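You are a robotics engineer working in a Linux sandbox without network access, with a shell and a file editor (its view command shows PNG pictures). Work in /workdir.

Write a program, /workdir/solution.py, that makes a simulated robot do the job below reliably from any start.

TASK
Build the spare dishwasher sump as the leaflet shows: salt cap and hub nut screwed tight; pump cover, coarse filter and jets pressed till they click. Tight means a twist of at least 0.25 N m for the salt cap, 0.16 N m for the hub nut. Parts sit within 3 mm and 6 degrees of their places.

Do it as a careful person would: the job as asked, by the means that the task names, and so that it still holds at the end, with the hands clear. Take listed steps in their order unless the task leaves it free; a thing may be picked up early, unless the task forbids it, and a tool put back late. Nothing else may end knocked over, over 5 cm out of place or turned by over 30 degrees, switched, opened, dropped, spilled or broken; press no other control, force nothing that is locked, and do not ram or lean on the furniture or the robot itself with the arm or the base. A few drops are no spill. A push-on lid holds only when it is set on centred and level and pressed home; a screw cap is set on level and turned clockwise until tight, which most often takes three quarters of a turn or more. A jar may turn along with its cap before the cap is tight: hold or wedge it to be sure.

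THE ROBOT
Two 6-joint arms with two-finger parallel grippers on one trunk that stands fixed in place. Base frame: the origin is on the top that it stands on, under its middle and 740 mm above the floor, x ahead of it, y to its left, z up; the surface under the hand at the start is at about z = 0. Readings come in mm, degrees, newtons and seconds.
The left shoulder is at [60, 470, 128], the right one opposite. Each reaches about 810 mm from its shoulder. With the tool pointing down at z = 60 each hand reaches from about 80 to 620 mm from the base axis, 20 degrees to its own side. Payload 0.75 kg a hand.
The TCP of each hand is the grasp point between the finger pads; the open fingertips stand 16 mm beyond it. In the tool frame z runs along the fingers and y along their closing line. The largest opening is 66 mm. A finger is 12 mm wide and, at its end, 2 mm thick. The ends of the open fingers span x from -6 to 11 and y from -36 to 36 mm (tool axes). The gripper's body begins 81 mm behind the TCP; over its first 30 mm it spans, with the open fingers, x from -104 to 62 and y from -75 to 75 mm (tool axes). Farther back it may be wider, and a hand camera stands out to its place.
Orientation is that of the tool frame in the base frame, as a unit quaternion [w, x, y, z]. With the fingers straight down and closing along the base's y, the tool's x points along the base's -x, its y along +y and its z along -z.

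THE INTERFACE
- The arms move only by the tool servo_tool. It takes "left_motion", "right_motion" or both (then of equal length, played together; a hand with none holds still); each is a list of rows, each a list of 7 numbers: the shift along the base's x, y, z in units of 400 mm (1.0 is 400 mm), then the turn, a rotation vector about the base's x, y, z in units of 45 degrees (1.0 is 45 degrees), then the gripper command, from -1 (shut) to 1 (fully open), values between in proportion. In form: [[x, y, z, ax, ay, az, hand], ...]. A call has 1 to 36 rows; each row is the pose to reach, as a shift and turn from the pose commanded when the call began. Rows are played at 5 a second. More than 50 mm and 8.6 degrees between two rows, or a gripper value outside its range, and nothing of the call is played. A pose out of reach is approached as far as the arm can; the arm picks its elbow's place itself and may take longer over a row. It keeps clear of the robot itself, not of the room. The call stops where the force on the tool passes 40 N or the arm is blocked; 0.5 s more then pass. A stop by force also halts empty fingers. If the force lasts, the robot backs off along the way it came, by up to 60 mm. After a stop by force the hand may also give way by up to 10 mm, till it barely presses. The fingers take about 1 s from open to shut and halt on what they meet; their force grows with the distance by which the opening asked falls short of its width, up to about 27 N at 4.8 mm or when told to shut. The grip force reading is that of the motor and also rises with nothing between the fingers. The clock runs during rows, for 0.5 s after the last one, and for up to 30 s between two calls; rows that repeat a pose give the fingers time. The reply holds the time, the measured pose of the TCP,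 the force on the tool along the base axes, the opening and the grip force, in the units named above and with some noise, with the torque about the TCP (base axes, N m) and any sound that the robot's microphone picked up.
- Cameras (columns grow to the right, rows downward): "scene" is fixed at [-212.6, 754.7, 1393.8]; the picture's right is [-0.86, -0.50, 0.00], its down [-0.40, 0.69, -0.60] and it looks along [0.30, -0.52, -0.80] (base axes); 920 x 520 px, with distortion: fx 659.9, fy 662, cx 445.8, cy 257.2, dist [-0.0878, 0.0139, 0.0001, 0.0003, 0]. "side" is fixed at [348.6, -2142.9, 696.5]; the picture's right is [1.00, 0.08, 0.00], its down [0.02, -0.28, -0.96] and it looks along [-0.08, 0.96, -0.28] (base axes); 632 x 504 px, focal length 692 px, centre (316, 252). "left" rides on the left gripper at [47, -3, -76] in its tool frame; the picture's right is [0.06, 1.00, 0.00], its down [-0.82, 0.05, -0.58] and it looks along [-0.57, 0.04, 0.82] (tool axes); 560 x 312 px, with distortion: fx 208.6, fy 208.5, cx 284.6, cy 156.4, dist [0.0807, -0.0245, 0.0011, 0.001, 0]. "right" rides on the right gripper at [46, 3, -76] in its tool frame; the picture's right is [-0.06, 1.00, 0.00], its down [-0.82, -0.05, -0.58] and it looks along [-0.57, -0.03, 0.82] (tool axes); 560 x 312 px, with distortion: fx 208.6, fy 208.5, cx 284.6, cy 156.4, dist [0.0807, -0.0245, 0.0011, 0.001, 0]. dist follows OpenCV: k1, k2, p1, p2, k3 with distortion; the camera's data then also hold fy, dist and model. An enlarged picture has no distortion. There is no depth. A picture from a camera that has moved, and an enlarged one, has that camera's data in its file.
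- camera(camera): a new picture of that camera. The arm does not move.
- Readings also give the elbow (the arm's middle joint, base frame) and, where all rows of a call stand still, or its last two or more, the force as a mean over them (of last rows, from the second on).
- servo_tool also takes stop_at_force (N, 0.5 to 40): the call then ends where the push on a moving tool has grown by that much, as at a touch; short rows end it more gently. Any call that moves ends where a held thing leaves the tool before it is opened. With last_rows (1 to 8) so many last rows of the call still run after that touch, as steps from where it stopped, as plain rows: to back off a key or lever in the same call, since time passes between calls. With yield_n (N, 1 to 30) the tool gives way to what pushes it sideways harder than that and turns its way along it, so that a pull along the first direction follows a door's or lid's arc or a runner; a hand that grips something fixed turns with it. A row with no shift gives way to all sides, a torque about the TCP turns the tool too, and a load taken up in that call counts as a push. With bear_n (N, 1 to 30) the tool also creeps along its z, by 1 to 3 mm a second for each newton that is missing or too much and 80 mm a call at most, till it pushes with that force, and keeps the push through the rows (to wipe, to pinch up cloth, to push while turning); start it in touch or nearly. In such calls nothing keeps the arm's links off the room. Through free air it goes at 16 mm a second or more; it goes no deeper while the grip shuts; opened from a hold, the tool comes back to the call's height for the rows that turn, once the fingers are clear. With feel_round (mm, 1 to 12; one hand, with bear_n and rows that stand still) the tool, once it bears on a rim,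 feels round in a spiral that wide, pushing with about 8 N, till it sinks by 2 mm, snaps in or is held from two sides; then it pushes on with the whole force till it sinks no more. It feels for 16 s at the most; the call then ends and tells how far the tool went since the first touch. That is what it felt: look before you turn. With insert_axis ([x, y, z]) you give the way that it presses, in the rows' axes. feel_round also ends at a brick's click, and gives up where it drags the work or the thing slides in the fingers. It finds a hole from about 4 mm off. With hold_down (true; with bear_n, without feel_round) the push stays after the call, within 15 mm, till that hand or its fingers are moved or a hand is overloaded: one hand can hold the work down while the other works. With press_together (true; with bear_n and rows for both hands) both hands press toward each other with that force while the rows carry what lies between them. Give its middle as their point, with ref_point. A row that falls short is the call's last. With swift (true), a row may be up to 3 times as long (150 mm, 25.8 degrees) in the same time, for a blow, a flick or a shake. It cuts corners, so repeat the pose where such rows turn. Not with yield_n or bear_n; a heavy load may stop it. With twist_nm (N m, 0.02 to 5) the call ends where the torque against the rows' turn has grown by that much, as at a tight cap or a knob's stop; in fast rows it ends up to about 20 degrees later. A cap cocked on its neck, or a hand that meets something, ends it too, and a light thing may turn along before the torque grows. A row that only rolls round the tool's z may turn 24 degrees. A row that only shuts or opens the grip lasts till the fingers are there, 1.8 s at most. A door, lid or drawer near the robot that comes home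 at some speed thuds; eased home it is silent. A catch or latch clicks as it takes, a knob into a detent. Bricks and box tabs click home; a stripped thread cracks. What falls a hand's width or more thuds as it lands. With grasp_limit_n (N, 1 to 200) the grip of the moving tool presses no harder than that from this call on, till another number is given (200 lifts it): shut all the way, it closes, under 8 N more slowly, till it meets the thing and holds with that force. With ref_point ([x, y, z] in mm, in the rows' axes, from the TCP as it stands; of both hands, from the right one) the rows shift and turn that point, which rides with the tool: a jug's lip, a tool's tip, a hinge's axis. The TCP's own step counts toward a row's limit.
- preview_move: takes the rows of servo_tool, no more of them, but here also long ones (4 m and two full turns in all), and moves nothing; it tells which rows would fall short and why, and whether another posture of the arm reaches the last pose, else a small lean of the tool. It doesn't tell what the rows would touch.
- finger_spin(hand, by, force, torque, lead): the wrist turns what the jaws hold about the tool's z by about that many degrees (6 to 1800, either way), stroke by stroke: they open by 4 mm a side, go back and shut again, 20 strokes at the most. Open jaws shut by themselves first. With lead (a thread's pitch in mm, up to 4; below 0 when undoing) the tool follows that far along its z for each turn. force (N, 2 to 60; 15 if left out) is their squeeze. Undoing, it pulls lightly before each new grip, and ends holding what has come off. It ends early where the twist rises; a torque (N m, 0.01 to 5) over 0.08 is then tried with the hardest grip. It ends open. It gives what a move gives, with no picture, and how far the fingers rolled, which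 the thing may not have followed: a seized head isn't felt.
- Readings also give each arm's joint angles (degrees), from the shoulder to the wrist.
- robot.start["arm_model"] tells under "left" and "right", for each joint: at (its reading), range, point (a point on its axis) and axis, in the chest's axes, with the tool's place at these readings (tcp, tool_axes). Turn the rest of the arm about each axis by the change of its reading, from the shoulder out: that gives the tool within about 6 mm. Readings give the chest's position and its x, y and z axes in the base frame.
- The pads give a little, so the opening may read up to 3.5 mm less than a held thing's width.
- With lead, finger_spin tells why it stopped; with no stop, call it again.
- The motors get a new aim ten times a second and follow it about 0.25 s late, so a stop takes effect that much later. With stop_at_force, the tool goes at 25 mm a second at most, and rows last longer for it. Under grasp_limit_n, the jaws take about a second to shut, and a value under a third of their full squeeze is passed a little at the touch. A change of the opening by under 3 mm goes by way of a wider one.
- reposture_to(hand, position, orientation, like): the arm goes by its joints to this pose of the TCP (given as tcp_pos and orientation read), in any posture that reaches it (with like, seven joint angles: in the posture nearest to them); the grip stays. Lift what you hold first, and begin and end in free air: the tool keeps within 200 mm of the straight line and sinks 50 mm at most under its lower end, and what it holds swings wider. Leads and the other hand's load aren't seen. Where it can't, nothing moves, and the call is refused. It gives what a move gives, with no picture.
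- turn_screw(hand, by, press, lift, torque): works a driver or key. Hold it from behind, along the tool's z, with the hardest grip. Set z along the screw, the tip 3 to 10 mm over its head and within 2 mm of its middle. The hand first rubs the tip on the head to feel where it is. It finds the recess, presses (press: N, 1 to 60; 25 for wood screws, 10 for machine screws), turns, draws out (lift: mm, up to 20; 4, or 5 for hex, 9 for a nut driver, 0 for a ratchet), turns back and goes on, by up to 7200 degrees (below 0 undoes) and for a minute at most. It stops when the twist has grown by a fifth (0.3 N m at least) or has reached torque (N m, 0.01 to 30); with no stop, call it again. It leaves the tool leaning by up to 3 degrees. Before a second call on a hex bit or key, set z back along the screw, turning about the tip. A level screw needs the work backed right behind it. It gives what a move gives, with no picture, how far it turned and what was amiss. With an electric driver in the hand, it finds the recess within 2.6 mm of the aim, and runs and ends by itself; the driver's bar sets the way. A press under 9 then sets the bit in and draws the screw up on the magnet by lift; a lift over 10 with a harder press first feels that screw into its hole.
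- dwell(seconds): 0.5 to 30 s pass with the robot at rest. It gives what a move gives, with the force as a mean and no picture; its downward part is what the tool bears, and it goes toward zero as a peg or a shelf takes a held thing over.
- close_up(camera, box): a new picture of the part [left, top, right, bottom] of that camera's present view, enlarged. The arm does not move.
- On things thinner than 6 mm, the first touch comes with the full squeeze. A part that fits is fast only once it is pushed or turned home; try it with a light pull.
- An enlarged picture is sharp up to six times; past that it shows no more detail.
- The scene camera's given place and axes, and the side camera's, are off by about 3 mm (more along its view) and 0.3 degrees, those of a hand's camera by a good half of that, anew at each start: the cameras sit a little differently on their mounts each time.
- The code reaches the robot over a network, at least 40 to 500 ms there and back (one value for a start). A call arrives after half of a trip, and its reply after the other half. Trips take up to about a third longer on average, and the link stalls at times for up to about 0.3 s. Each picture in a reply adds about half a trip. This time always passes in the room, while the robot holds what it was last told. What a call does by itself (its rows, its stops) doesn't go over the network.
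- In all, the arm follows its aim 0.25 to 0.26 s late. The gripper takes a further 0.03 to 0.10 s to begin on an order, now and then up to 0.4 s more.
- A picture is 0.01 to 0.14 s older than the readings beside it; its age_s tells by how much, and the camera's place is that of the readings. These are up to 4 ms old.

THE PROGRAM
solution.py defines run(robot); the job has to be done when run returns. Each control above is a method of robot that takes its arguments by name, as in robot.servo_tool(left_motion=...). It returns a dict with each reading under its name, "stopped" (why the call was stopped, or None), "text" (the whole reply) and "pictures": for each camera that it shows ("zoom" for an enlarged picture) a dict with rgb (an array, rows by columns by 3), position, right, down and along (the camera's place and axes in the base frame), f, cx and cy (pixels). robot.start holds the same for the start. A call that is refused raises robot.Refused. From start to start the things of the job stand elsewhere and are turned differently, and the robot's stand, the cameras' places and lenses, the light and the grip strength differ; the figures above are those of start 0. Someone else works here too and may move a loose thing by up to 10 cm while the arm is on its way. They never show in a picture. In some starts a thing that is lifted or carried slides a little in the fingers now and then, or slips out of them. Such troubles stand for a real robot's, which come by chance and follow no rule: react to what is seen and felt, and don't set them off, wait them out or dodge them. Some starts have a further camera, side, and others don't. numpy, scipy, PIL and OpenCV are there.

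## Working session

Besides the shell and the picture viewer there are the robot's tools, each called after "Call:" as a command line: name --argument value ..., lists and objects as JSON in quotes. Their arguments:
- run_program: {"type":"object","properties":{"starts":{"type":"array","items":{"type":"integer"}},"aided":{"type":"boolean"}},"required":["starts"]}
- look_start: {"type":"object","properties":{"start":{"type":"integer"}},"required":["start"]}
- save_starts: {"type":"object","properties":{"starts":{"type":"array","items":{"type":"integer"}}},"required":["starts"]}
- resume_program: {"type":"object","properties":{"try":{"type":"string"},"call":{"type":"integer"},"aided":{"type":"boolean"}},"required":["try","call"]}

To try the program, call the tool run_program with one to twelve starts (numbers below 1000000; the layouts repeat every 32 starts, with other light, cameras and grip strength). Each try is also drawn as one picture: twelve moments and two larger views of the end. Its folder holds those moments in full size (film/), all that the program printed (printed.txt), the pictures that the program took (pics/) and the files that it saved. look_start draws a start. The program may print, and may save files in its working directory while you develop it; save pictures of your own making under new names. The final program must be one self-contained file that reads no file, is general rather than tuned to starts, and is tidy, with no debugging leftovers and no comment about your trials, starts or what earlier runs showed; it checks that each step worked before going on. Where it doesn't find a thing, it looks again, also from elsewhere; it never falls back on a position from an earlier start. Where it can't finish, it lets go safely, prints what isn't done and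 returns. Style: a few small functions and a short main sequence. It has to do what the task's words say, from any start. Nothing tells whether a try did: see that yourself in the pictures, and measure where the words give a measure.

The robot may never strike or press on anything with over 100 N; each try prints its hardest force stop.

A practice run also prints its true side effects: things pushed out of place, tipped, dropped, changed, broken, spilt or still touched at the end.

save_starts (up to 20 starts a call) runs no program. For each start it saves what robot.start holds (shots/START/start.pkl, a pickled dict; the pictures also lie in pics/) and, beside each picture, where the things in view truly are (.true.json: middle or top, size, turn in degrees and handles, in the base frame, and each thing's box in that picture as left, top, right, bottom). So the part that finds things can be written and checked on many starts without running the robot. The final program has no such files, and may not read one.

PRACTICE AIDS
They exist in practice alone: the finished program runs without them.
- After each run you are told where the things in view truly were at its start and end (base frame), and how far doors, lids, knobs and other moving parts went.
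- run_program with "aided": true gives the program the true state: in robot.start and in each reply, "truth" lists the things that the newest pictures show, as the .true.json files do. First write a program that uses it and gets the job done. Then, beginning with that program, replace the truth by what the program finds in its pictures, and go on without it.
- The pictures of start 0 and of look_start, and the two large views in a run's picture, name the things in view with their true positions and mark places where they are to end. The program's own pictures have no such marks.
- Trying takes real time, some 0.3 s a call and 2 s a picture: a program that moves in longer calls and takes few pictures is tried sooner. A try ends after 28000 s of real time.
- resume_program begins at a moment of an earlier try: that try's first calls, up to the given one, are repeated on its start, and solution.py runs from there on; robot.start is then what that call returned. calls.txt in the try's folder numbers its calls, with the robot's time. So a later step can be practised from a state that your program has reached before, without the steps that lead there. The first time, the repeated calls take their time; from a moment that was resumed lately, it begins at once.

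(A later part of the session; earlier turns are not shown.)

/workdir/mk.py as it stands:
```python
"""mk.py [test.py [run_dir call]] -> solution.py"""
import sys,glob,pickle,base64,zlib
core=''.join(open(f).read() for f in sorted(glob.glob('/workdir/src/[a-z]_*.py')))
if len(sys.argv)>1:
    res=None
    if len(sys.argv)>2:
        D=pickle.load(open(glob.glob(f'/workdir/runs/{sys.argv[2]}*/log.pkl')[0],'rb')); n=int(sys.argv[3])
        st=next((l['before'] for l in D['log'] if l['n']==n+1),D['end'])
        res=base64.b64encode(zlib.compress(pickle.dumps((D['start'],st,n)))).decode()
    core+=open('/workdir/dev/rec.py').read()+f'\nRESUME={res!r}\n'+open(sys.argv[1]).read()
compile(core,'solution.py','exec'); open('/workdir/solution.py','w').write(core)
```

View /workdir/tmp/a.png

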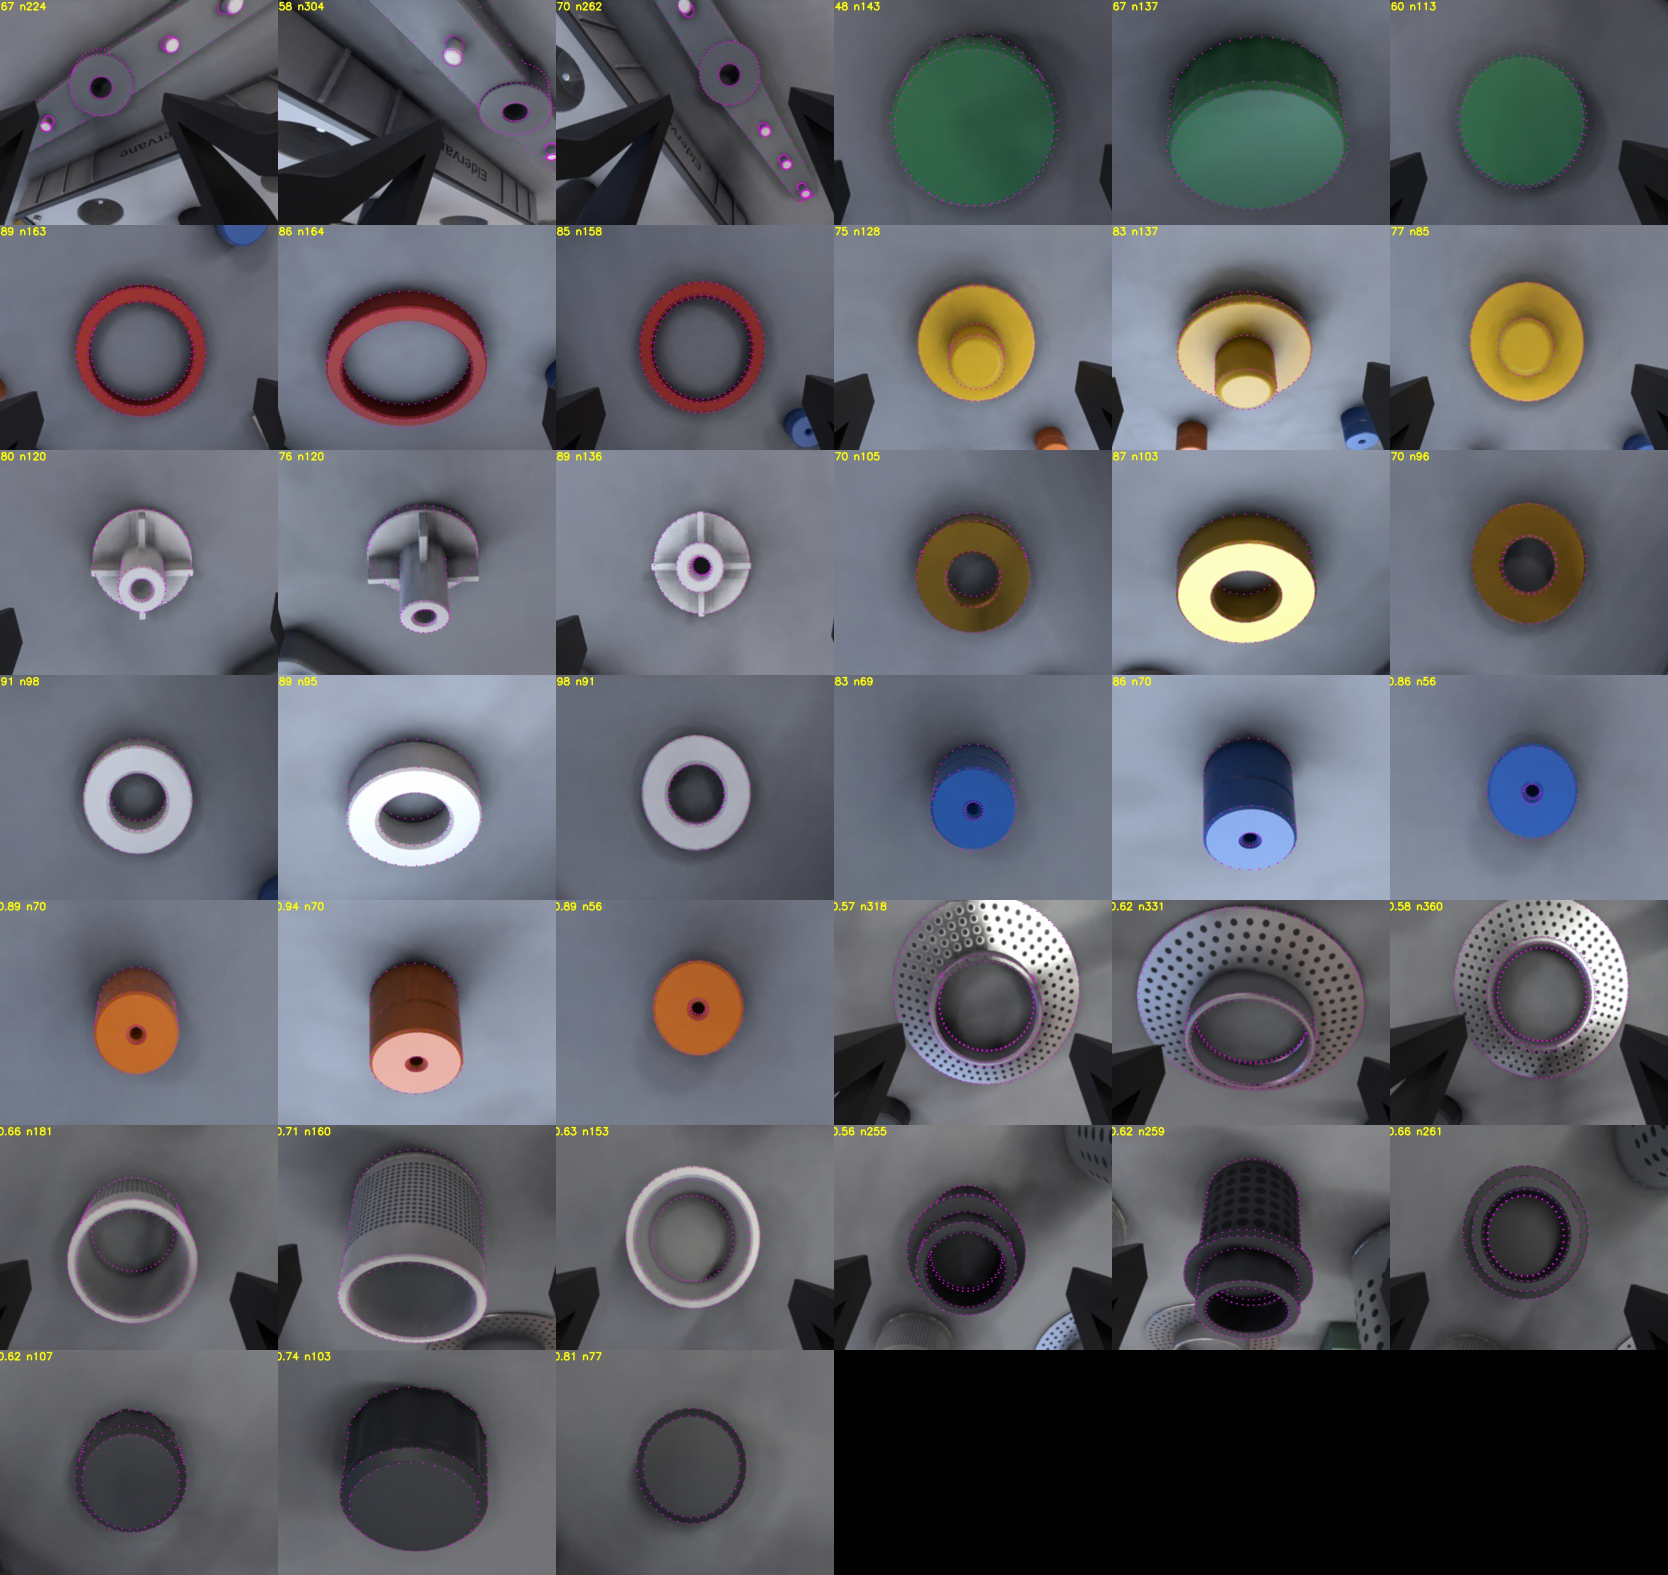

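```bash
cd /workdir && wc -l src/*.py dev/*.py tests/*.py mk.py && cat src/a_vision.py
```

```text
  233 src/a_vision.py
   86 src/b_models.py
  150 src/c_arm.py
  115 src/d_look.py
   65 src/e_move.py
   86 dev/ba.py
    6 dev/fits.py
   26 dev/geo.py
   17 dev/kin.py
   19 dev/lib.py
   27 dev/mock.py
   16 dev/plot.py
   52 dev/rec.py
   33 tests/shapes.py
   11 mk.py
  942 total
"""Builds the spare dishwasher sump as its leaflet shows. Lengths are in mm, angles in degrees."""
import functools
import itertools

import cv2
import numpy as np
from numpy.linalg import inv, norm
from scipy.spatial import ConvexHull
from scipy.spatial.transform import Rotation


class Trouble(Exception):
    """A step that could not be done."""


# ---------------------------------------------------------------- poses and shapes

def pose(x=0, y=0, z=0, rx=0, ry=0, rz=0):
    """The 4 x 4 pose of a shift and a rotation vector."""
    matrix = np.eye(4)
    matrix[:3, :3] = cv2.Rodrigues(np.radians([rx, ry, rz]))[0]
    matrix[:3, 3] = x, y, z
    return matrix


def between(a, b):
    """The shift and the rotation vector that take pose a to pose b."""
    return np.r_[b[:3, 3] - a[:3, 3], Rotation.from_matrix(b[:3, :3] @ a[:3, :3].T).as_rotvec(degrees=True)]


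def carry(poses, points):
    """The points as moved by one pose, or by each of several."""
    return points @ np.swapaxes(poses[..., :3, :3], -1, -2) + poses[..., None, :3, 3]


def raised(place, height):
    return pose(0, 0, height) @ place


def downward(point, yaw, lean=0):
    """A tool pose with the fingers down; a lean tips them toward the side of the hand's camera."""
    return pose(*point, 0, 0, yaw) @ pose(ry=180 + lean)


def line(start, end, sign=0, count=12):
    """Edge samples as rows of point, direction and sign (1: darker to the left, -1: lighter, 0: either)."""
    start, end = np.array(start, float), np.array(end, float)
    points = np.linspace(start, end, 2 * count + 1)[1::2]
    return np.c_[points, np.tile((end - start) / norm(end - start), (count, 1)), np.full(count, sign)]


def circle(x, y, z, radius, sign=0):
    count = int(16 + 1.5 * radius)
    way = np.exp(2j * np.pi * np.arange(count) / count)
    return np.c_[x + radius * way.real, y + radius * way.imag, np.full(count, z),
                 -way.imag, way.real, np.zeros(count), np.full(count, sign)]


def border(corners, z, sign=0, count=12):
    return np.vstack([line((*a, z), (*b, z), sign, count) for a, b in zip(corners, corners[1:] + corners[:1])])


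def rectangle(x0, x1, y0, y1):
    return [(x1, y0), (x1, y1), (x0, y1), (x0, y0)]


def prism(corners, z0, z1):
    return [(x, y, z) for x, y in corners for z in (z0, z1)]


class Shape:
    """Upright rings (bore, radius, bottom, top, x, y) and convex blocks, with further edges to look for."""

    def __init__(self, *rings, blocks=(), edges=None):
        self.rings = [(*ring, 0, 0)[:6] for ring in rings]
        self.blocks = [np.unique(ConvexHull(block).equations.round(5), axis=0) for block in blocks]
        self.edges = edges
        corners = [p for block in blocks for p in block]
        corners += [(x + s * r, y + s * r, z) for _, r, *zs, x, y in self.rings for s in (-1, 1) for z in zs]
        self.low, self.high = np.min(corners, 0), np.max(corners, 0)
        self.cloud = np.vstack([np.linspace(a, b, 9) for block in blocks for a, b in itertools.combinations(block, 2)]
                               + [circle(x, y, z, r)[::2, :3] for _, r, *zs, x, y in self.rings for z in zs])

    def gap(self, points):
        """About how far the points lie outside the shape (negative: inside)."""
        gaps = [(points @ planes[:, :3].T + planes[:, 3]).max(-1) for planes in self.blocks]
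        for bore, radius, bottom, top, x, y in self.rings:
            out, z = np.hypot(points[..., 0] - x, points[..., 1] - y), points[..., 2]
            gaps.append(np.max([(bore or -radius) - out, out - radius, bottom - z, z - top], 0))
        return np.min(gaps, 0)

    def hides(self, points, eye, margin):
        """Which of the points lie behind the shape, seen from the eye."""
        way = (eye - points) / norm(eye - points, axis=1)[:, None]
        ends = (np.array([self.low - 2, self.high + 2])[:, None] - points) / (way + 1e-9)
        enter = np.maximum(ends.min(0).max(1), 0)
        leave = np.minimum(ends.max(0).min(1), norm(eye - points, axis=1) - 35)
        hit = leave > enter
        along = enter[hit, None] + (leave - enter)[hit, None] * np.linspace(0.05, 1, 50) ** 2
        hit[hit] = (self.gap(points[hit, None] + along[..., None] * way[hit, None]) < margin).any(1)
        return hit

    def outline(self, eye):
        """The edge samples that can be seen from the eye."""
        rows = [self.edges(eye)] if self.edges else []
        for bore, radius, bottom, top, x, y in self.rings:
            rows += [circle(x, y, z, r) for r in (bore, radius) if r for z in (bottom, top)]
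            sight = complex(eye[0] - x, eye[1] - y)
            for side in (1, -1) if abs(sight) > radius and top - bottom > 4 else ():
                rim = complex(x, y) + radius * np.exp(1j * (np.angle(sight) + side * np.arccos(radius / abs(sight))))
                rows.append(line((rim.real, rim.imag, bottom), (rim.real, rim.imag, top), 0, int(top - bottom) // 3))
        rows = np.vstack(rows)
        return rows[~self.hides(rows[:, :3], eye, -0.05)]


# ---------------------------------------------------------------- pictures

class View:
    """One picture with its camera. Pixels are complex numbers: column + 1j * row."""

    def __init__(self, picture):
        self.pose = np.eye(4)
        self.pose[:3] = np.c_[picture["right"], picture["down"], picture["along"], picture["position"]]
        self.focal = picture["f"], picture.get("fy", picture["f"])
        self.centre = complex(picture["cx"] - 0.5, picture["cy"] - 0.5)
        self.lens = picture.get("dist", np.zeros(5))
        self.rgb = cv2.GaussianBlur(picture["rgb"].astype(np.float32), (0, 0), 0.7)

    def project(self, points):
        """The pixels of points that are given in the camera's frame."""
        k1, k2, p1, p2 = self.lens[:4]
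        x, y = np.moveaxis(points[..., :2] / np.maximum(points[..., 2:], 1e-3), -1, 0)
        r = np.minimum(x * x + y * y, 3)
        gain = 1 + k1 * r + k2 * r * r + 2 * p1 * y + 2 * p2 * x
        return self.focal[0] * (x * gain + p2 * r) + 1j * self.focal[1] * (y * gain + p1 * r) + self.centre

    def shows(self, pixels):
        height, width = self.rgb.shape[:2]
        return (abs(pixels.real - width / 2) < width / 2 - 4) & (abs(pixels.imag - height / 2) < height / 2 - 4)

    def read(self, image, pixels):
        rows, columns = (np.clip(np.rint(p), 0, n - 1).astype(int) for p, n in zip((pixels.imag, pixels.real), image.shape))
        return image[rows, columns]

    def trace(self, outline, poses):
        """The pixels of edge samples, and the unit normals there."""
        pixels = self.project(carry(poses, outline[:, :3]))
        step = self.project(carry(poses, outline[:, :3] + 0.1 * outline[:, 3:6])) - pixels
        return pixels, 1j * step / (abs(step) + 1e-12)

    def scorer(self, blur):
        """A function that rates, from -1 to 1, how well the picture's edges run along an outline at given poses."""
        dy, dx = np.gradient(cv2.GaussianBlur(self.rgb, (0, 0), blur), axis=(0, 1))
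        slope, stripe, faint = (dx + 1j * dy).mean(2), ((dx + 1j * dy) ** 2).mean(2), 3 / blur
        slope, stripe = slope / (abs(slope) + faint), stripe / (abs(stripe) + faint ** 2)

        def score(outline, poses):
            pixels, normals = self.trace(outline, poses)
            sign = outline[:, 6]
            match = np.where(sign, sign * self.read(slope, pixels) / (normals + 1e-9),
                             self.read(stripe, pixels) * normals.conj() ** 2)
            return (match.real * self.shows(pixels)).mean(-1)
        return score

    def edges_near(self, pixels, normals, signs, reach):
        """How far along each normal the clearest edge lies, and whether there is one."""
        steps = np.arange(-np.ceil(reach) - 1, np.ceil(reach) + 1.1, 0.5)
        probes = (pixels[:, None] + normals[:, None] * steps).astype(np.complex64)
        colours = cv2.remap(self.rgb, probes.real.copy(), probes.imag.copy(), cv2.INTER_LINEAR, None, cv2.BORDER_REPLICATE)
        change, steps = colours[:, 2:] - colours[:, :-2], steps[1:-1]
        strength = np.where(signs[:, None], signs[:, None] * change.mean(2), norm(change, axis=2) / 3 ** 0.5)
        best = np.clip((strength * np.exp(-(steps / reach) ** 2)).argmax(1), 1, len(steps) - 2)
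        before, peak, after = (strength[np.arange(len(best)), best + k] for k in (-1, 0, 1))
        offset = steps[best] + 0.25 * np.clip((before - after) / (before - 2 * peak + after - 1e-9), -2, 2)
        return offset, np.clip(peak / 4 - 0.4, 0, 1) * (peak >= np.maximum(before, after) - 0.3) * self.shows(pixels)


def fit(view, outline_at, place, size):
    """Fits a shape to a picture.

    place(z) is the shape's pose in the camera's frame, where the unknowns z are normal with unit spread;
    outline_at(z) gives its visible edges. Returns z, the root of its covariance, and how well it fits (up to 1).
    """
    random = np.random.default_rng(0)
    z, outline = np.zeros(size), outline_at(np.zeros(size))
    scale = view.focal[0] / norm(place(z)[:3, 3])
    blur, slack = np.clip(0.7 * scale, 1.5, 5), max(1.5, 0.4 * scale)
    if len(outline) < 12:
        return z, np.eye(size), 0
    score = view.scorer(blur)
    tries = np.vstack([z, random.normal(size=(500, size)) * random.uniform(0.2, 1.4, (500, 1))])
    for width in 0.4, 0.25, 0.15, 0.1, 0.06, 0:
        scores = score(outline, np.array([place(t) for t in tries])) - 0.002 * (tries ** 2).sum(1)
        best = tries[np.argsort(-scores)[:12]]
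        tries = np.vstack([best, best.repeat(15, 0) + width * random.normal(size=(180, size))])
    z = best[0]
    for reach in np.array([3.5, 2.5, 1.5, 1, 1]) * slack:
        outline = outline_at(z)
        if len(outline) < 12:
            return z, np.eye(size), 0
        pixels, normals = view.trace(outline, place(z))
        offset, found = view.edges_near(pixels, normals, outline[:, 6], reach)
        moved = view.project(carry(np.array([place(t) for t in z + 1e-3 * np.eye(size)]), outline[:, :3]))
        slopes = ((moved - pixels) * normals.conj()).real / 1e-3
        step = np.zeros(size)
        for _ in range(5):
            weight = found / (1 + ((offset - step @ slopes) / (0.4 * reach)) ** 2) / (0.5 * slack) ** 2
            spread = inv(np.eye(size) + (slopes * weight) @ slopes.T)
            step = spread @ ((slopes * weight) @ offset - z)
        z = z + step
    return z, np.linalg.cholesky(spread), view.scorer(0.6 * slack)(outline, place(z))


class Camera:
    """A camera of the robot. Its views carry the best known pose."""

    def __init__(self, robot, name):
        self.robot, self.name, self.whole = robot, name, View(robot.start["pictures"][name])

    def eye(self):
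        return self.whole.pose

    def shoot(self, points=None):
        """A new picture: the whole one, or the part that holds the given points, enlarged."""
        if points is None:
            return View(self.robot.camera(camera=self.name)["pictures"][self.name])
        pixels = self.whole.project(carry(inv(self.eye()), points))
        size = np.array(self.whole.rgb.shape[1::-1])
        corners = np.clip(np.c_[pixels.real, pixels.imag], 0, size)
        half = size * np.clip((np.ptp(corners, axis=0) / size).max(), 1 / 6, 0.95) / 2
        middle = np.clip((corners.min(0) + corners.max(0)) / 2, half, size - half)
        box = np.r_[middle - half, middle + half].tolist()
        return View(self.robot.close_up(camera=self.name, box=box)["pictures"]["zoom"])
```

```bash
cd /workdir && cat src/b_models.py src/c_arm.py
```

```text
# ---------------------------------------------------------------- the parts

PUMP, FILTER, NECK = (-46, -75), (-20, 85), (44, -95)      # on the base, from its spindle
PEGS = -120, -85, -50, 50, 85, 120                          # along the spray arm
BLADE = [(11, -135), (17, 0), (11, 135), (-11, 135), (-17, 0), (-11, -135)]

# Colours, relative to the table's: the ranges of hue, saturation and value.
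ANY = -99, 999
WHITE, GREY, DARK = (ANY, (0, 0.28), (0.95, 9)), (ANY, (0, 0.35), ANY), (ANY, (0, 0.35), (0, 0.82))
RED, ORANGE, YELLOW = ((-20, 10), (0.25, 1), ANY), ((8, 33), (0.35, 1), ANY), ((32, 60), (0.28, 1), ANY)
GREEN, BLUE = ((115, 175), (0.28, 1), ANY), ((198, 240), (0.35, 1), ANY)


def deck_edges(eye):
    """The base's dark rim, its two wells and its label."""
    outer = border(rectangle(-85, 85, -145, 145), 42, 1, 24)
    foot, top = (border(rectangle(-79, 79, -139, 139), z, -1, 24) for z in (40, 42))
    far = [np.cross(rows[:, 3:6], eye - rows[:, :3])[:, 2] > 0 for rows in (outer, foot)]
    return np.vstack([outer[far[0]], foot[far[1]], top[~far[1]], circle(*PUMP, 40, 21.5, 1),
                      circle(*FILTER, 40, 26.8, 1), border(rectangle(44, 70, 45, 105), 40, -1, 6)])


class Thing:
    """A part. It lies on the table or rides on a carrier: the base, the spray arm or a hand.

    Its colour shows on the circle face (radius, height). It is gripped where it is hold[0] wide, with the
    fingertips at the height hold[1].
    """

    def __init__(self, name, shape, colour, face, hold=None):
        self.name, self.shape, self.colour, self.hold = name, shape, colour, hold
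        self.face = circle(0, 0, face[1], face[0])[::3, :3]
        self.round = not shape.blocks
        self.carrier = self.local = None
        self.fitted = False

    @property
    def pose(self):
        return self.carrier.pose @ self.local if self.carrier else self.local

    def put(self, place, carrier=None):
        self.carrier, self.local = carrier, inv(carrier.pose) @ place if carrier else place


def kit():
    """The base and its parts, the large ones first."""
    base = Shape((0, 15, 40, 81.5), (0, 7, 40, 118), (0, 5, 40, 132), (18, 22, 40, 61.5, *NECK),
                 blocks=[prism(rectangle(-85, 85, -145, 145), 0, 40)], edges=deck_edges)
    spray = Shape((8, 22, 0, 17), *[(0, 4, 14, 24, 0, y) for y in PEGS], blocks=[prism(BLADE, 0, 14)],
                  edges=lambda eye: np.vstack([border(BLADE, z) for z in (0, 14)]))
    jet = Shape((1.7, 8, 0, 16))
    return [
        Thing("base", base, DARK, (11, 70)),
        Thing("spray arm", spray, GREY, (15, 17), (44, 4)),
        Thing("flat sieve", Shape((27, 52, 0, 1.5), (27, 30, 0, 16)), GREY, (42, 1.5), (60, 5)),
        Thing("salt cap", Shape((0, 28, 0, 18.5), (0, 26.5, 0, 20)), GREEN, (16, 20), (56, 6)),
        Thing("salt seal", Shape((23, 28, 0, 8)), RED, (25.5, 7), (56, 2)),
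        Thing("pump cover", Shape((0, 20.5, 0, 8), (0, 25, 8, 11), (0, 11, 11, 27)), YELLOW, (18, 11), (22, 14)),
        Thing("fine filter", Shape((22, 26, 0, 50)), WHITE, (24, 49), (52, 36)),
        Thing("coarse filter", Shape((0, 21.5, 0, 46), (16, 26, 46, 49), (16, 20, 49, 64)), DARK, (18, 60), (40, 52)),
        Thing("pump impeller", Shape((3.5, 18, 0, 2), (3.5, 7.5, 0, 28)), WHITE, (5.5, 28), (15, 19)),
        Thing("hub nut", Shape((0, 16, 0, 18), (0, 14, 0, 20)), DARK, (9, 20), (32, 6)),
        Thing("thrust ring", Shape((8, 16, 0, 9)), YELLOW, (12, 9), (32, 2)),
        Thing("hub washer", Shape((7.5, 14, 0, 8)), WHITE, (11, 8), (28, 2)),
        *[Thing("blue jet", jet, BLUE, (4.5, 15), (16, 5)) for _ in range(4)],
        *[Thing("orange jet", jet, ORANGE, (4.5, 15), (16, 5)) for _ in range(2)]]


@functools.cache
def hand_shape(gap):
    """The gripper, in its tool frame, with the fingers that far apart."""
    sections = (16, -2.2, 8, 2), (-24, -9, 24, 17), (-76, -31, 34, 28)
    fingers = [[(x, side * (gap / 2 + y), z) for z, *xs, thick in sections for x in xs for y in (0, thick)]
               for side in (-1, 1)]
    body = [prism(rectangle(-20, 20, -80, 80), -105, -76), prism(rectangle(20, 64, -22, 22), -95, -68),
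            prism(rectangle(-116, 40, -26, 26), -145, -95)]
    return Shape(blocks=fingers + body)


def finger_edges(gap):
    """The fingers' outline as the hand's camera sees it."""
    corners = (13.5, 6.1, -6.1), (8, 0.3, 15.9), (8, 0, 15.9), (-2.2, 0, 15.9), (-9, 0, -24.1)
    return np.vstack([line(*[(x, side * (gap / 2 + y), z) for x, y, z in corners[first:first + 2]], side, count)
                      for side in (-1, 1) for first, count in ((0, 10), (2, 8), (3, 16))])


# ---------------------------------------------------------------- the arms

class Linkage:
    """The kinematics of one arm."""

    def __init__(self, start, side):
        model, chest, rest = start["arm_model"][side], pose(*start["chest position"]), np.eye(4)
        self.used = [i for i, axis in enumerate(model["axis"]) if any(axis)]
        self.zero, self.limits, axes, points = (np.array(model[key])[self.used] for key in ("at", "range", "axis", "point"))
        self.axes, self.points = axes / norm(axes, axis=1)[:, None], carry(chest, points)
        rest[:3] = np.c_[Rotation.from_matrix(np.transpose(model["tool_axes"])).as_matrix(), model["tcp"]]
        self.rest = chest @ rest

    def frames(self, joints):
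        frames = [np.eye(4)]
        for turn, point in zip(self.axes * (joints - self.zero)[:, None], self.points):
            step = pose(0, 0, 0, *turn)
            step[:3, 3] = point - step[:3, :3] @ point
            frames.append(frames[-1] @ step)
        return frames[1:]

    def tool(self, joints):
        return self.frames(joints)[-1] @ self.rest

    def jacobian(self, joints):
        frames = np.array(self.frames(joints))
        axes = np.einsum("nij,nj->ni", frames[:, :3, :3], self.axes)
        levers = (frames[-1] @ self.rest)[:3, 3] - carry(frames, self.points[:, None])[:, 0]
        return np.c_[np.radians(np.cross(axes, levers)), axes].T

    def solve(self, target, joints):
        """The joint angles near the given ones that put the tool at the target, or None."""
        for _ in range(30):
            miss = between(self.tool(joints), target)
            if norm(miss) < 0.002:
                return joints
            step = np.linalg.solve(self.jacobian(joints), miss)
            joints = joints + step / max(1, abs(step[:5]).max() / 20)
        return None


class Arm(Camera):
    """One arm with its gripper and its camera. Poses are true ones: the readings, corrected by what was seen."""

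    # The errors of the readings: of the arm's stand, of its joints, and of the camera's mount.
    DOUBT = np.array([12, 12, 3, 0.2, 0.2, 0.8, 1.2, 0.4, 0.4, 3.5, 3.5, 3.5, 2, 2, 2.5, 0.2, 0.2, 0.2])
    DRIFT = np.array([0.4, 0.4, 0.1, 0, 0, 0.1, 0.02, 0.02, 0.02, 0.06, 0.06, 0.06, 0, 0, 0, 0, 0, 0])
    FRICTION = np.array([0.17, 0.6, 0.52, 0.2, 0.25, 0.2])     # how far a sliding joint trails its command
    CREEP = 30                                                  # rows in which a sticking joint creeps up to it

    def __init__(self, robot, side):
        super().__init__(robot, side)
        self.linkage = Linkage(robot.start, side)
        self.shoulder = self.linkage.points[1]
        self.joints = np.array(robot.start[side + "_joint angles"])[self.linkage.used]
        self.error, self.doubt, self.opening = np.zeros(18), np.diag(self.DOUBT), 66
        self.note(robot.start)
        self.mount = inv(self.linkage.tool(self.joints)) @ self.whole.pose

    def note(self, reply):
        reading = pose(*reply[self.name + "_tcp_pos"])
        reading[:3, :3] = Rotation.from_quat(np.roll(reply[self.name + "_orientation"], -1)).as_matrix()
        joints = self.linkage.solve(reading, np.array(reply[self.name + "_joint angles"])[self.linkage.used])
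        self.joints = self.joints if joints is None else joints
        self.gap, self.force = reply[self.name + "_finger_gap"], np.array(reply[self.name + "_force"])
        self.reply = reply

    def tool(self, joints, error=None):
        error = self.error if error is None else error
        return pose(*error[:6]) @ self.linkage.tool(joints + error[6:12])

    @property
    def pose(self):
        return self.tool(self.joints)

    @property
    def shape(self):
        return hand_shape(round(self.gap))

    def eye(self, error=None):
        error = self.error if error is None else error
        return self.tool(self.joints, error) @ pose(*error[12:]) @ self.mount

    def shoot(self, points=None):
        view = super().shoot(points)
        self.joints = self.linkage.solve(view.pose @ inv(self.mount), self.joints)
        view.pose = self.eye()
        return view

    def learn(self, view, outline_at, place):
        """Corrects the readings by a shape in the newest view; place(errors) is its pose in the camera's frame."""
        doubt = np.linalg.cholesky(self.doubt @ self.doubt.T + np.diag(self.DRIFT ** 2))
        z, rest, quality = fit(view, lambda z: outline_at(self.error + doubt @ z), lambda z: place(self.error + doubt @ z), 18)
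        if quality > 0.4:
            self.error, self.doubt = self.error + doubt @ z, doubt @ rest
            view.pose = self.eye()
        return quality > 0.4

    def joints_for(self, target, near=None, limited=True):
        """The joint readings for a true tool pose, or None where it is out of reach."""
        offsets, (low, high) = self.error[6:12], self.linkage.limits.T
        joints = self.linkage.solve(inv(pose(*self.error[:6])) @ target, (self.joints if near is None else near) + offsets)
        if joints is None:
            return None
        joints = (joints - offsets + 180) % 360 - 180
        return joints if not limited or ((joints > low + 6) & (joints < high - 6)).all() else None

    def play(self, path, **options):
        """Plays rows of joint readings, as shifts and turns from where the tool stands."""
        start = self.linkage.tool(self.joints)
        rows = [[*between(start, self.linkage.tool(q)) / [400, 400, 400, 45, 45, 45], self.opening / 33 - 1] for q in path]
        self.note(self.robot.servo_tool(**{self.name + "_motion": np.array(rows).tolist()}, **options))

    def way(self, start, end, step):
        """The poses along a straight line; the tool turns the way its joints allow."""
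        ends = [self.joints_for(p, limited=False) for p in (start, end)]
        if ends[1] is None:
            raise Trouble(f"the {self.name} hand cannot reach {end[:3, 3].round()}")
        ends[0] = self.joints if ends[0] is None else ends[0]
        swept = [self.tool(q) for q in np.linspace(*ends, 9)]
        turn = 8 * max(norm(between(a, b)[3:]) for a, b in zip(swept, swept[1:]))
        count = int(max(norm(between(start, end)[:3]) / step, turn / 6.5)) + 1
        points = np.linspace(start[:, 3], end[:, 3], count + 1)
        return [np.c_[self.tool(q)[:, :3], point] for q, point in zip(np.linspace(*ends, count + 1), points)][1:]

    def go(self, target, rows=3, **options):
        """Moves the tool in a straight line. Each joint's command leads by as much as its friction holds it back."""
        way = self.way(self.pose, target, min(35, norm(between(self.pose, target)[:3]) / (rows - 0.5) + 1e-6))
        path = [self.joints]
        for waypoint in way[:22]:
            joints = self.joints_for(waypoint, path[-1], limited=False)
            path.append(path[-1] if joints is None else joints)
        leads = np.clip(self.CREEP * np.diff(path, axis=0), -self.FRICTION, self.FRICTION)
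        self.play([*(path[1:] + leads), path[-1] + leads[-1], path[-1]], **options)
        if len(way) > 22 and not self.reply["stopped"]:
            self.go(target, rows, **options)

    def settle(self, target, within=0.3):
        """Goes to the target and corrects until the tool is there."""
        for _ in range(8):
            miss = between(self.pose, target)
            if norm(miss * [1, 1, 0.6, 0.6, 0.6, 0.3]) < within:
                break
            self.go(target, rows=5)

    def grip(self, opening, **options):
        self.opening = float(np.clip(opening, 0, 66))
        self.play([self.joints] * 2, **options)
```

```bash
cd /workdir && cat src/d_look.py src/e_move.py
```

```text
# ---------------------------------------------------------------- finding and measuring things

class Bench:
    """The robot and all that it knows of the things in front of it."""

    def __init__(self, robot):
        self.robot, self.scene = robot, Camera(robot, "scene")
        self.arms = [Arm(robot, "right"), Arm(robot, "left")]
        self.things = kit()
        self.base, self.leaflet = self.things[0], Thing("leaflet", Shape(blocks=[[(x, y, z) for x, z in ((0, 0), (146, 260), (200, 0)) for y in (-210, 210)]]), GREY, (1, 1))
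        self.leaflet.put(pose(497, -95))
        self.things.append(self.leaflet)
        self.base.fitted = self.leaflet.fitted = True

    def named(self, name):
        return [thing for thing in self.things if thing.name == name]

    def others(self, *without):
        return [other for other in self.things + self.arms if other not in without and other.pose is not None]

    def visible(self, thing, place, view, eye):
        """The edges of the thing, at that place, that nothing hides in a view from the eye."""
        rows = thing.shape.outline((inv(place) @ eye)[:3, 3])
        rows = rows[view.shows(view.project(carry(inv(eye) @ place, rows[:, :3])))]
        for other in self.others(thing):
            frame = inv(other.pose) @ (view.pose @ inv(eye) if other in self.arms else np.eye(4))
            margin = -0.7 if other is thing.carrier else 1.5
            rows = rows[~other.shape.hides(carry(frame @ place, rows[:, :3]), (frame @ eye)[:3, 3], margin)]
        return rows

    def measure(self, thing, view, guess, spread):
        """The thing's pose near the guess, given the spread of each of its six numbers, and how well it fits."""
        spread = np.diag(spread)[:, np.array(spread) > 0]
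        seen = inv(view.pose) @ guess
        z, _, quality = fit(view, lambda z: self.visible(thing, guess @ pose(*spread @ z), view, view.pose),
                            lambda z: seen @ pose(*spread @ z), spread.shape[1])
        return guess @ pose(*spread @ z), quality

    def calibrate(self, arm, view):
        """Corrects the arm's readings by the base in its newest view."""
        base = self.base
        return arm.learn(view, lambda error: self.visible(base, base.pose, view, arm.eye(error=error)),
                         lambda error: inv(arm.eye(error=error)) @ base.pose)

    def search(self, thing, view):
        """The places where the view shows things like this one, standing on the table or on the base, with their fit."""
        spots = np.mgrid[30:660:3, -520:400:3, 0:1].reshape(3, -1).T.astype(float)
        if self.base.pose is not None and thing is not self.base:
            spots[self.base.shape.gap(carry(inv(self.base.pose), spots + [0, 0, 30])) < 0, 2] = 40
        places = np.tile(np.eye(4), (len(spots), 1, 1))
        places[:, :3, 3] = spots
        camera = inv(view.pose)
        middles = view.project(carry(camera, spots))
        places, middles = places[view.shows(middles)], middles[view.shows(middles)]
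        if not len(places):
            return []
        table = np.median(view.read(view.rgb, middles), 0)
        places = places[coloured(thing, view, camera @ places, table) > 0.5]
        outline, score = thing.shape.outline(np.array([0, 0, 1e4])), view.scorer(2 * view.focal[0] / norm(view.pose[:3, 3] - spots.mean(0)) + 0.5)
        core = outline if thing.round else outline[norm(outline[:, :2], axis=1) < 23]
        places = best_places(score, core, camera, places, 300)
        if not thing.round:
            turns = np.array([pose(rz=yaw) for yaw in range(0, 360, 3)])
            places = best_places(score, outline[::len(outline) // 150 + 1], camera, (places[:, None] @ turns).reshape(-1, 4, 4), 300)
        for other in self.things:
            if other.fitted and other.pose is not None:
                places = places[other.shape.gap(carry(inv(other.pose), places[:, :3, 3] + [0, 0, 5])) > 2]
        found = []
        for _ in range(3 + len(self.named(thing.name))):
            if len(places):
                place, quality = self.measure(thing, view, places[0], (2.5, 2.5, 0, 0, 0, 0 if thing.round else 2))
                if quality > 0.35 and coloured(thing, view, camera @ place, table) > 0.5:
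                    found.append((quality, place))
                places = places[norm(places[:, :3, 3] - place[:3, 3], axis=1) > 6 + thing.shape.high[0]]
        return sorted(found, key=lambda sighting: -sighting[0])

    def overviews(self):
        """Enlarged pictures of the table from the scene camera."""
        return [self.scene.shoot(np.array(prism(rectangle(60, 580, y - 150, y + 150), 0, 40))) for y in (-80, -320, 140)]

    def survey(self, views):
        """Notes where the loose parts seem to lie: the clearest sightings first, and one part at each place."""
        loose = [thing for thing in self.things if thing.pose is None]
        kinds = {thing.name: thing for thing in loose}.values()
        sightings = [(*found, thing.name) for thing in kinds for view in views for found in self.search(thing, view)]
        for _, place, name in sorted(sightings, key=lambda sighting: -sighting[0]):
            free = [thing for thing in loose if thing.name == name and thing.pose is None]
            if free and not any(overlap(free[0], place, other) for other in loose if other.pose is not None):
                free[0].put(place)


def gaps(shape, place, other, other_place):
    """How far the edge points of two shapes lie from the other shape."""
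    relative = inv(other_place) @ place
    return np.r_[other.gap(carry(relative, shape.cloud)), shape.gap(carry(inv(relative), other.cloud))]


def overlap(thing, place, other):
    return (norm((place - other.pose)[:2, 3]) < max(thing.shape.high[0], other.shape.high[0])
            or gaps(thing.shape, place, other.shape, other.pose).min() < -2)


def coloured(thing, view, poses, table):
    """The share of the thing's face, at these poses in the camera's frame, that has its colour."""
    hsv = cv2.cvtColor(view.rgb / np.float32(table + 1), cv2.COLOR_RGB2HSV)
    hsv[..., 0] = (hsv[..., 0] + 60) % 360 - 60
    low, high = np.transpose(thing.colour)
    return view.read(((hsv >= low) & (hsv <= high)).all(2), view.project(carry(poses, thing.face))).mean(-1)


def best_places(score, outline, camera, places, count):
    scores = [score(outline, camera @ chunk) for chunk in np.array_split(places, len(places) // 1000 + 1)]
    return places[np.argsort(-np.concatenate(scores))[:count]]


# ---------------------------------------------------------------- getting about

def surroundings(bench, arm, tool, gap, without=()):
    """How far the hand at that pose, and what it holds, lie from the other things, point by point."""
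    load = [thing for thing in bench.things if thing.carrier is arm]
    movers = [(hand_shape(round(gap)), tool)] + [(thing.shape, tool @ thing.local) for thing in load]
    near = [other for other in bench.others(*bench.arms, *load, *without)
            if other.shape.gap(carry(inv(other.pose), tool[None, :3, 3]))[0] < 220]
    return np.concatenate([[99], *(gaps(*mover, other.shape, other.pose) for mover in movers for other in near)])


def awkwardness(bench, arm, tool, rise, gap, without=()):
    """A cost for coming down to a pose from that far above: crowded places and a stretched arm cost more."""
    joints = [arm.joints_for(raised(tool, height)) for height in (0, rise)]
    if any(q is None for q in joints):
        return np.inf
    crowding = sum((np.maximum(0, 14 - surroundings(bench, arm, raised(tool, height), gap, without)) ** 3).sum() for height in (0, rise / 2))
    return crowding / 1000 + max(0, 50 - joints[1][2]) ** 2 / 20 + abs(joints[0][5]) / 100


def travel(bench, arm, target):
    """Takes the hand up, across and down to the target, as low as keeps it clear of everything."""
    def room(tool):
        return surroundings(bench, arm, tool, arm.gap).min()

    def above(place, height):
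        place = raised(place, height - place[2, 3])
        inward = (arm.shoulder - place[:3, 3]) * [1, 1, 0]
        choices = (pose(*share * inward) @ place for share in np.arange(0, 0.3, 0.03))
        return next((p for p in choices if (q := arm.joints_for(p)) is not None and q[2] > 25), None)

    needed = min(20, room(arm.pose) - 2, room(target) - 2)
    for height in np.arange(max(arm.pose[2, 3], target[2, 3]), 340, 15):
        stops = [arm.pose, above(arm.pose, height), above(target, height), target]
        if all(p is not None and arm.joints_for(p) is not None for p in stops):
            legs = (p for a, b in zip(stops, stops[1:]) for p in arm.way(a, b, 15))
            if all(room(p) > needed for p in legs):
                for stop in stops[1:]:
                    if norm(between(arm.pose, stop)) > 3:
                        arm.go(stop)
                return
    raise Trouble(f"the {arm.name} hand has no free way to {target[:3, 3].round()}")


def park(bench, arm):
    travel(bench, arm, downward(arm.shoulder * [1, 0.9, 0] + [230, 0, 270], 0))


def tune(bench, arm):
    """Finds the errors of the arm's readings: from its fingers, and from the base as seen in several postures."""
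    middle = bench.base.pose[:3, 3]
    inward = (arm.shoulder - middle) * [1, 1, 0]
    reach = norm(inward)
    facing = np.degrees(np.arctan2(-inward[1], -inward[0]))
    seen = 0
    for out, height, yaw, lean in (440, 230, 0, 0), (470, 200, 70, 0), (470, 200, -70, 0), (380, 170, 0, -15):
        spot = middle + inward * max(1 - out / reach, out < 400 and 0.3) + [0, 0, height]
        travel(bench, arm, downward(spot, facing + yaw, lean))
        view = arm.shoot()
        arm.learn(view, lambda error: finger_edges(arm.gap), lambda error: inv(pose(*error[12:]) @ arm.mount))
        seen += bench.calibrate(arm, view)
    if seen < 3:
        raise Trouble(f"the {arm.name} hand's camera does not see the base")
```

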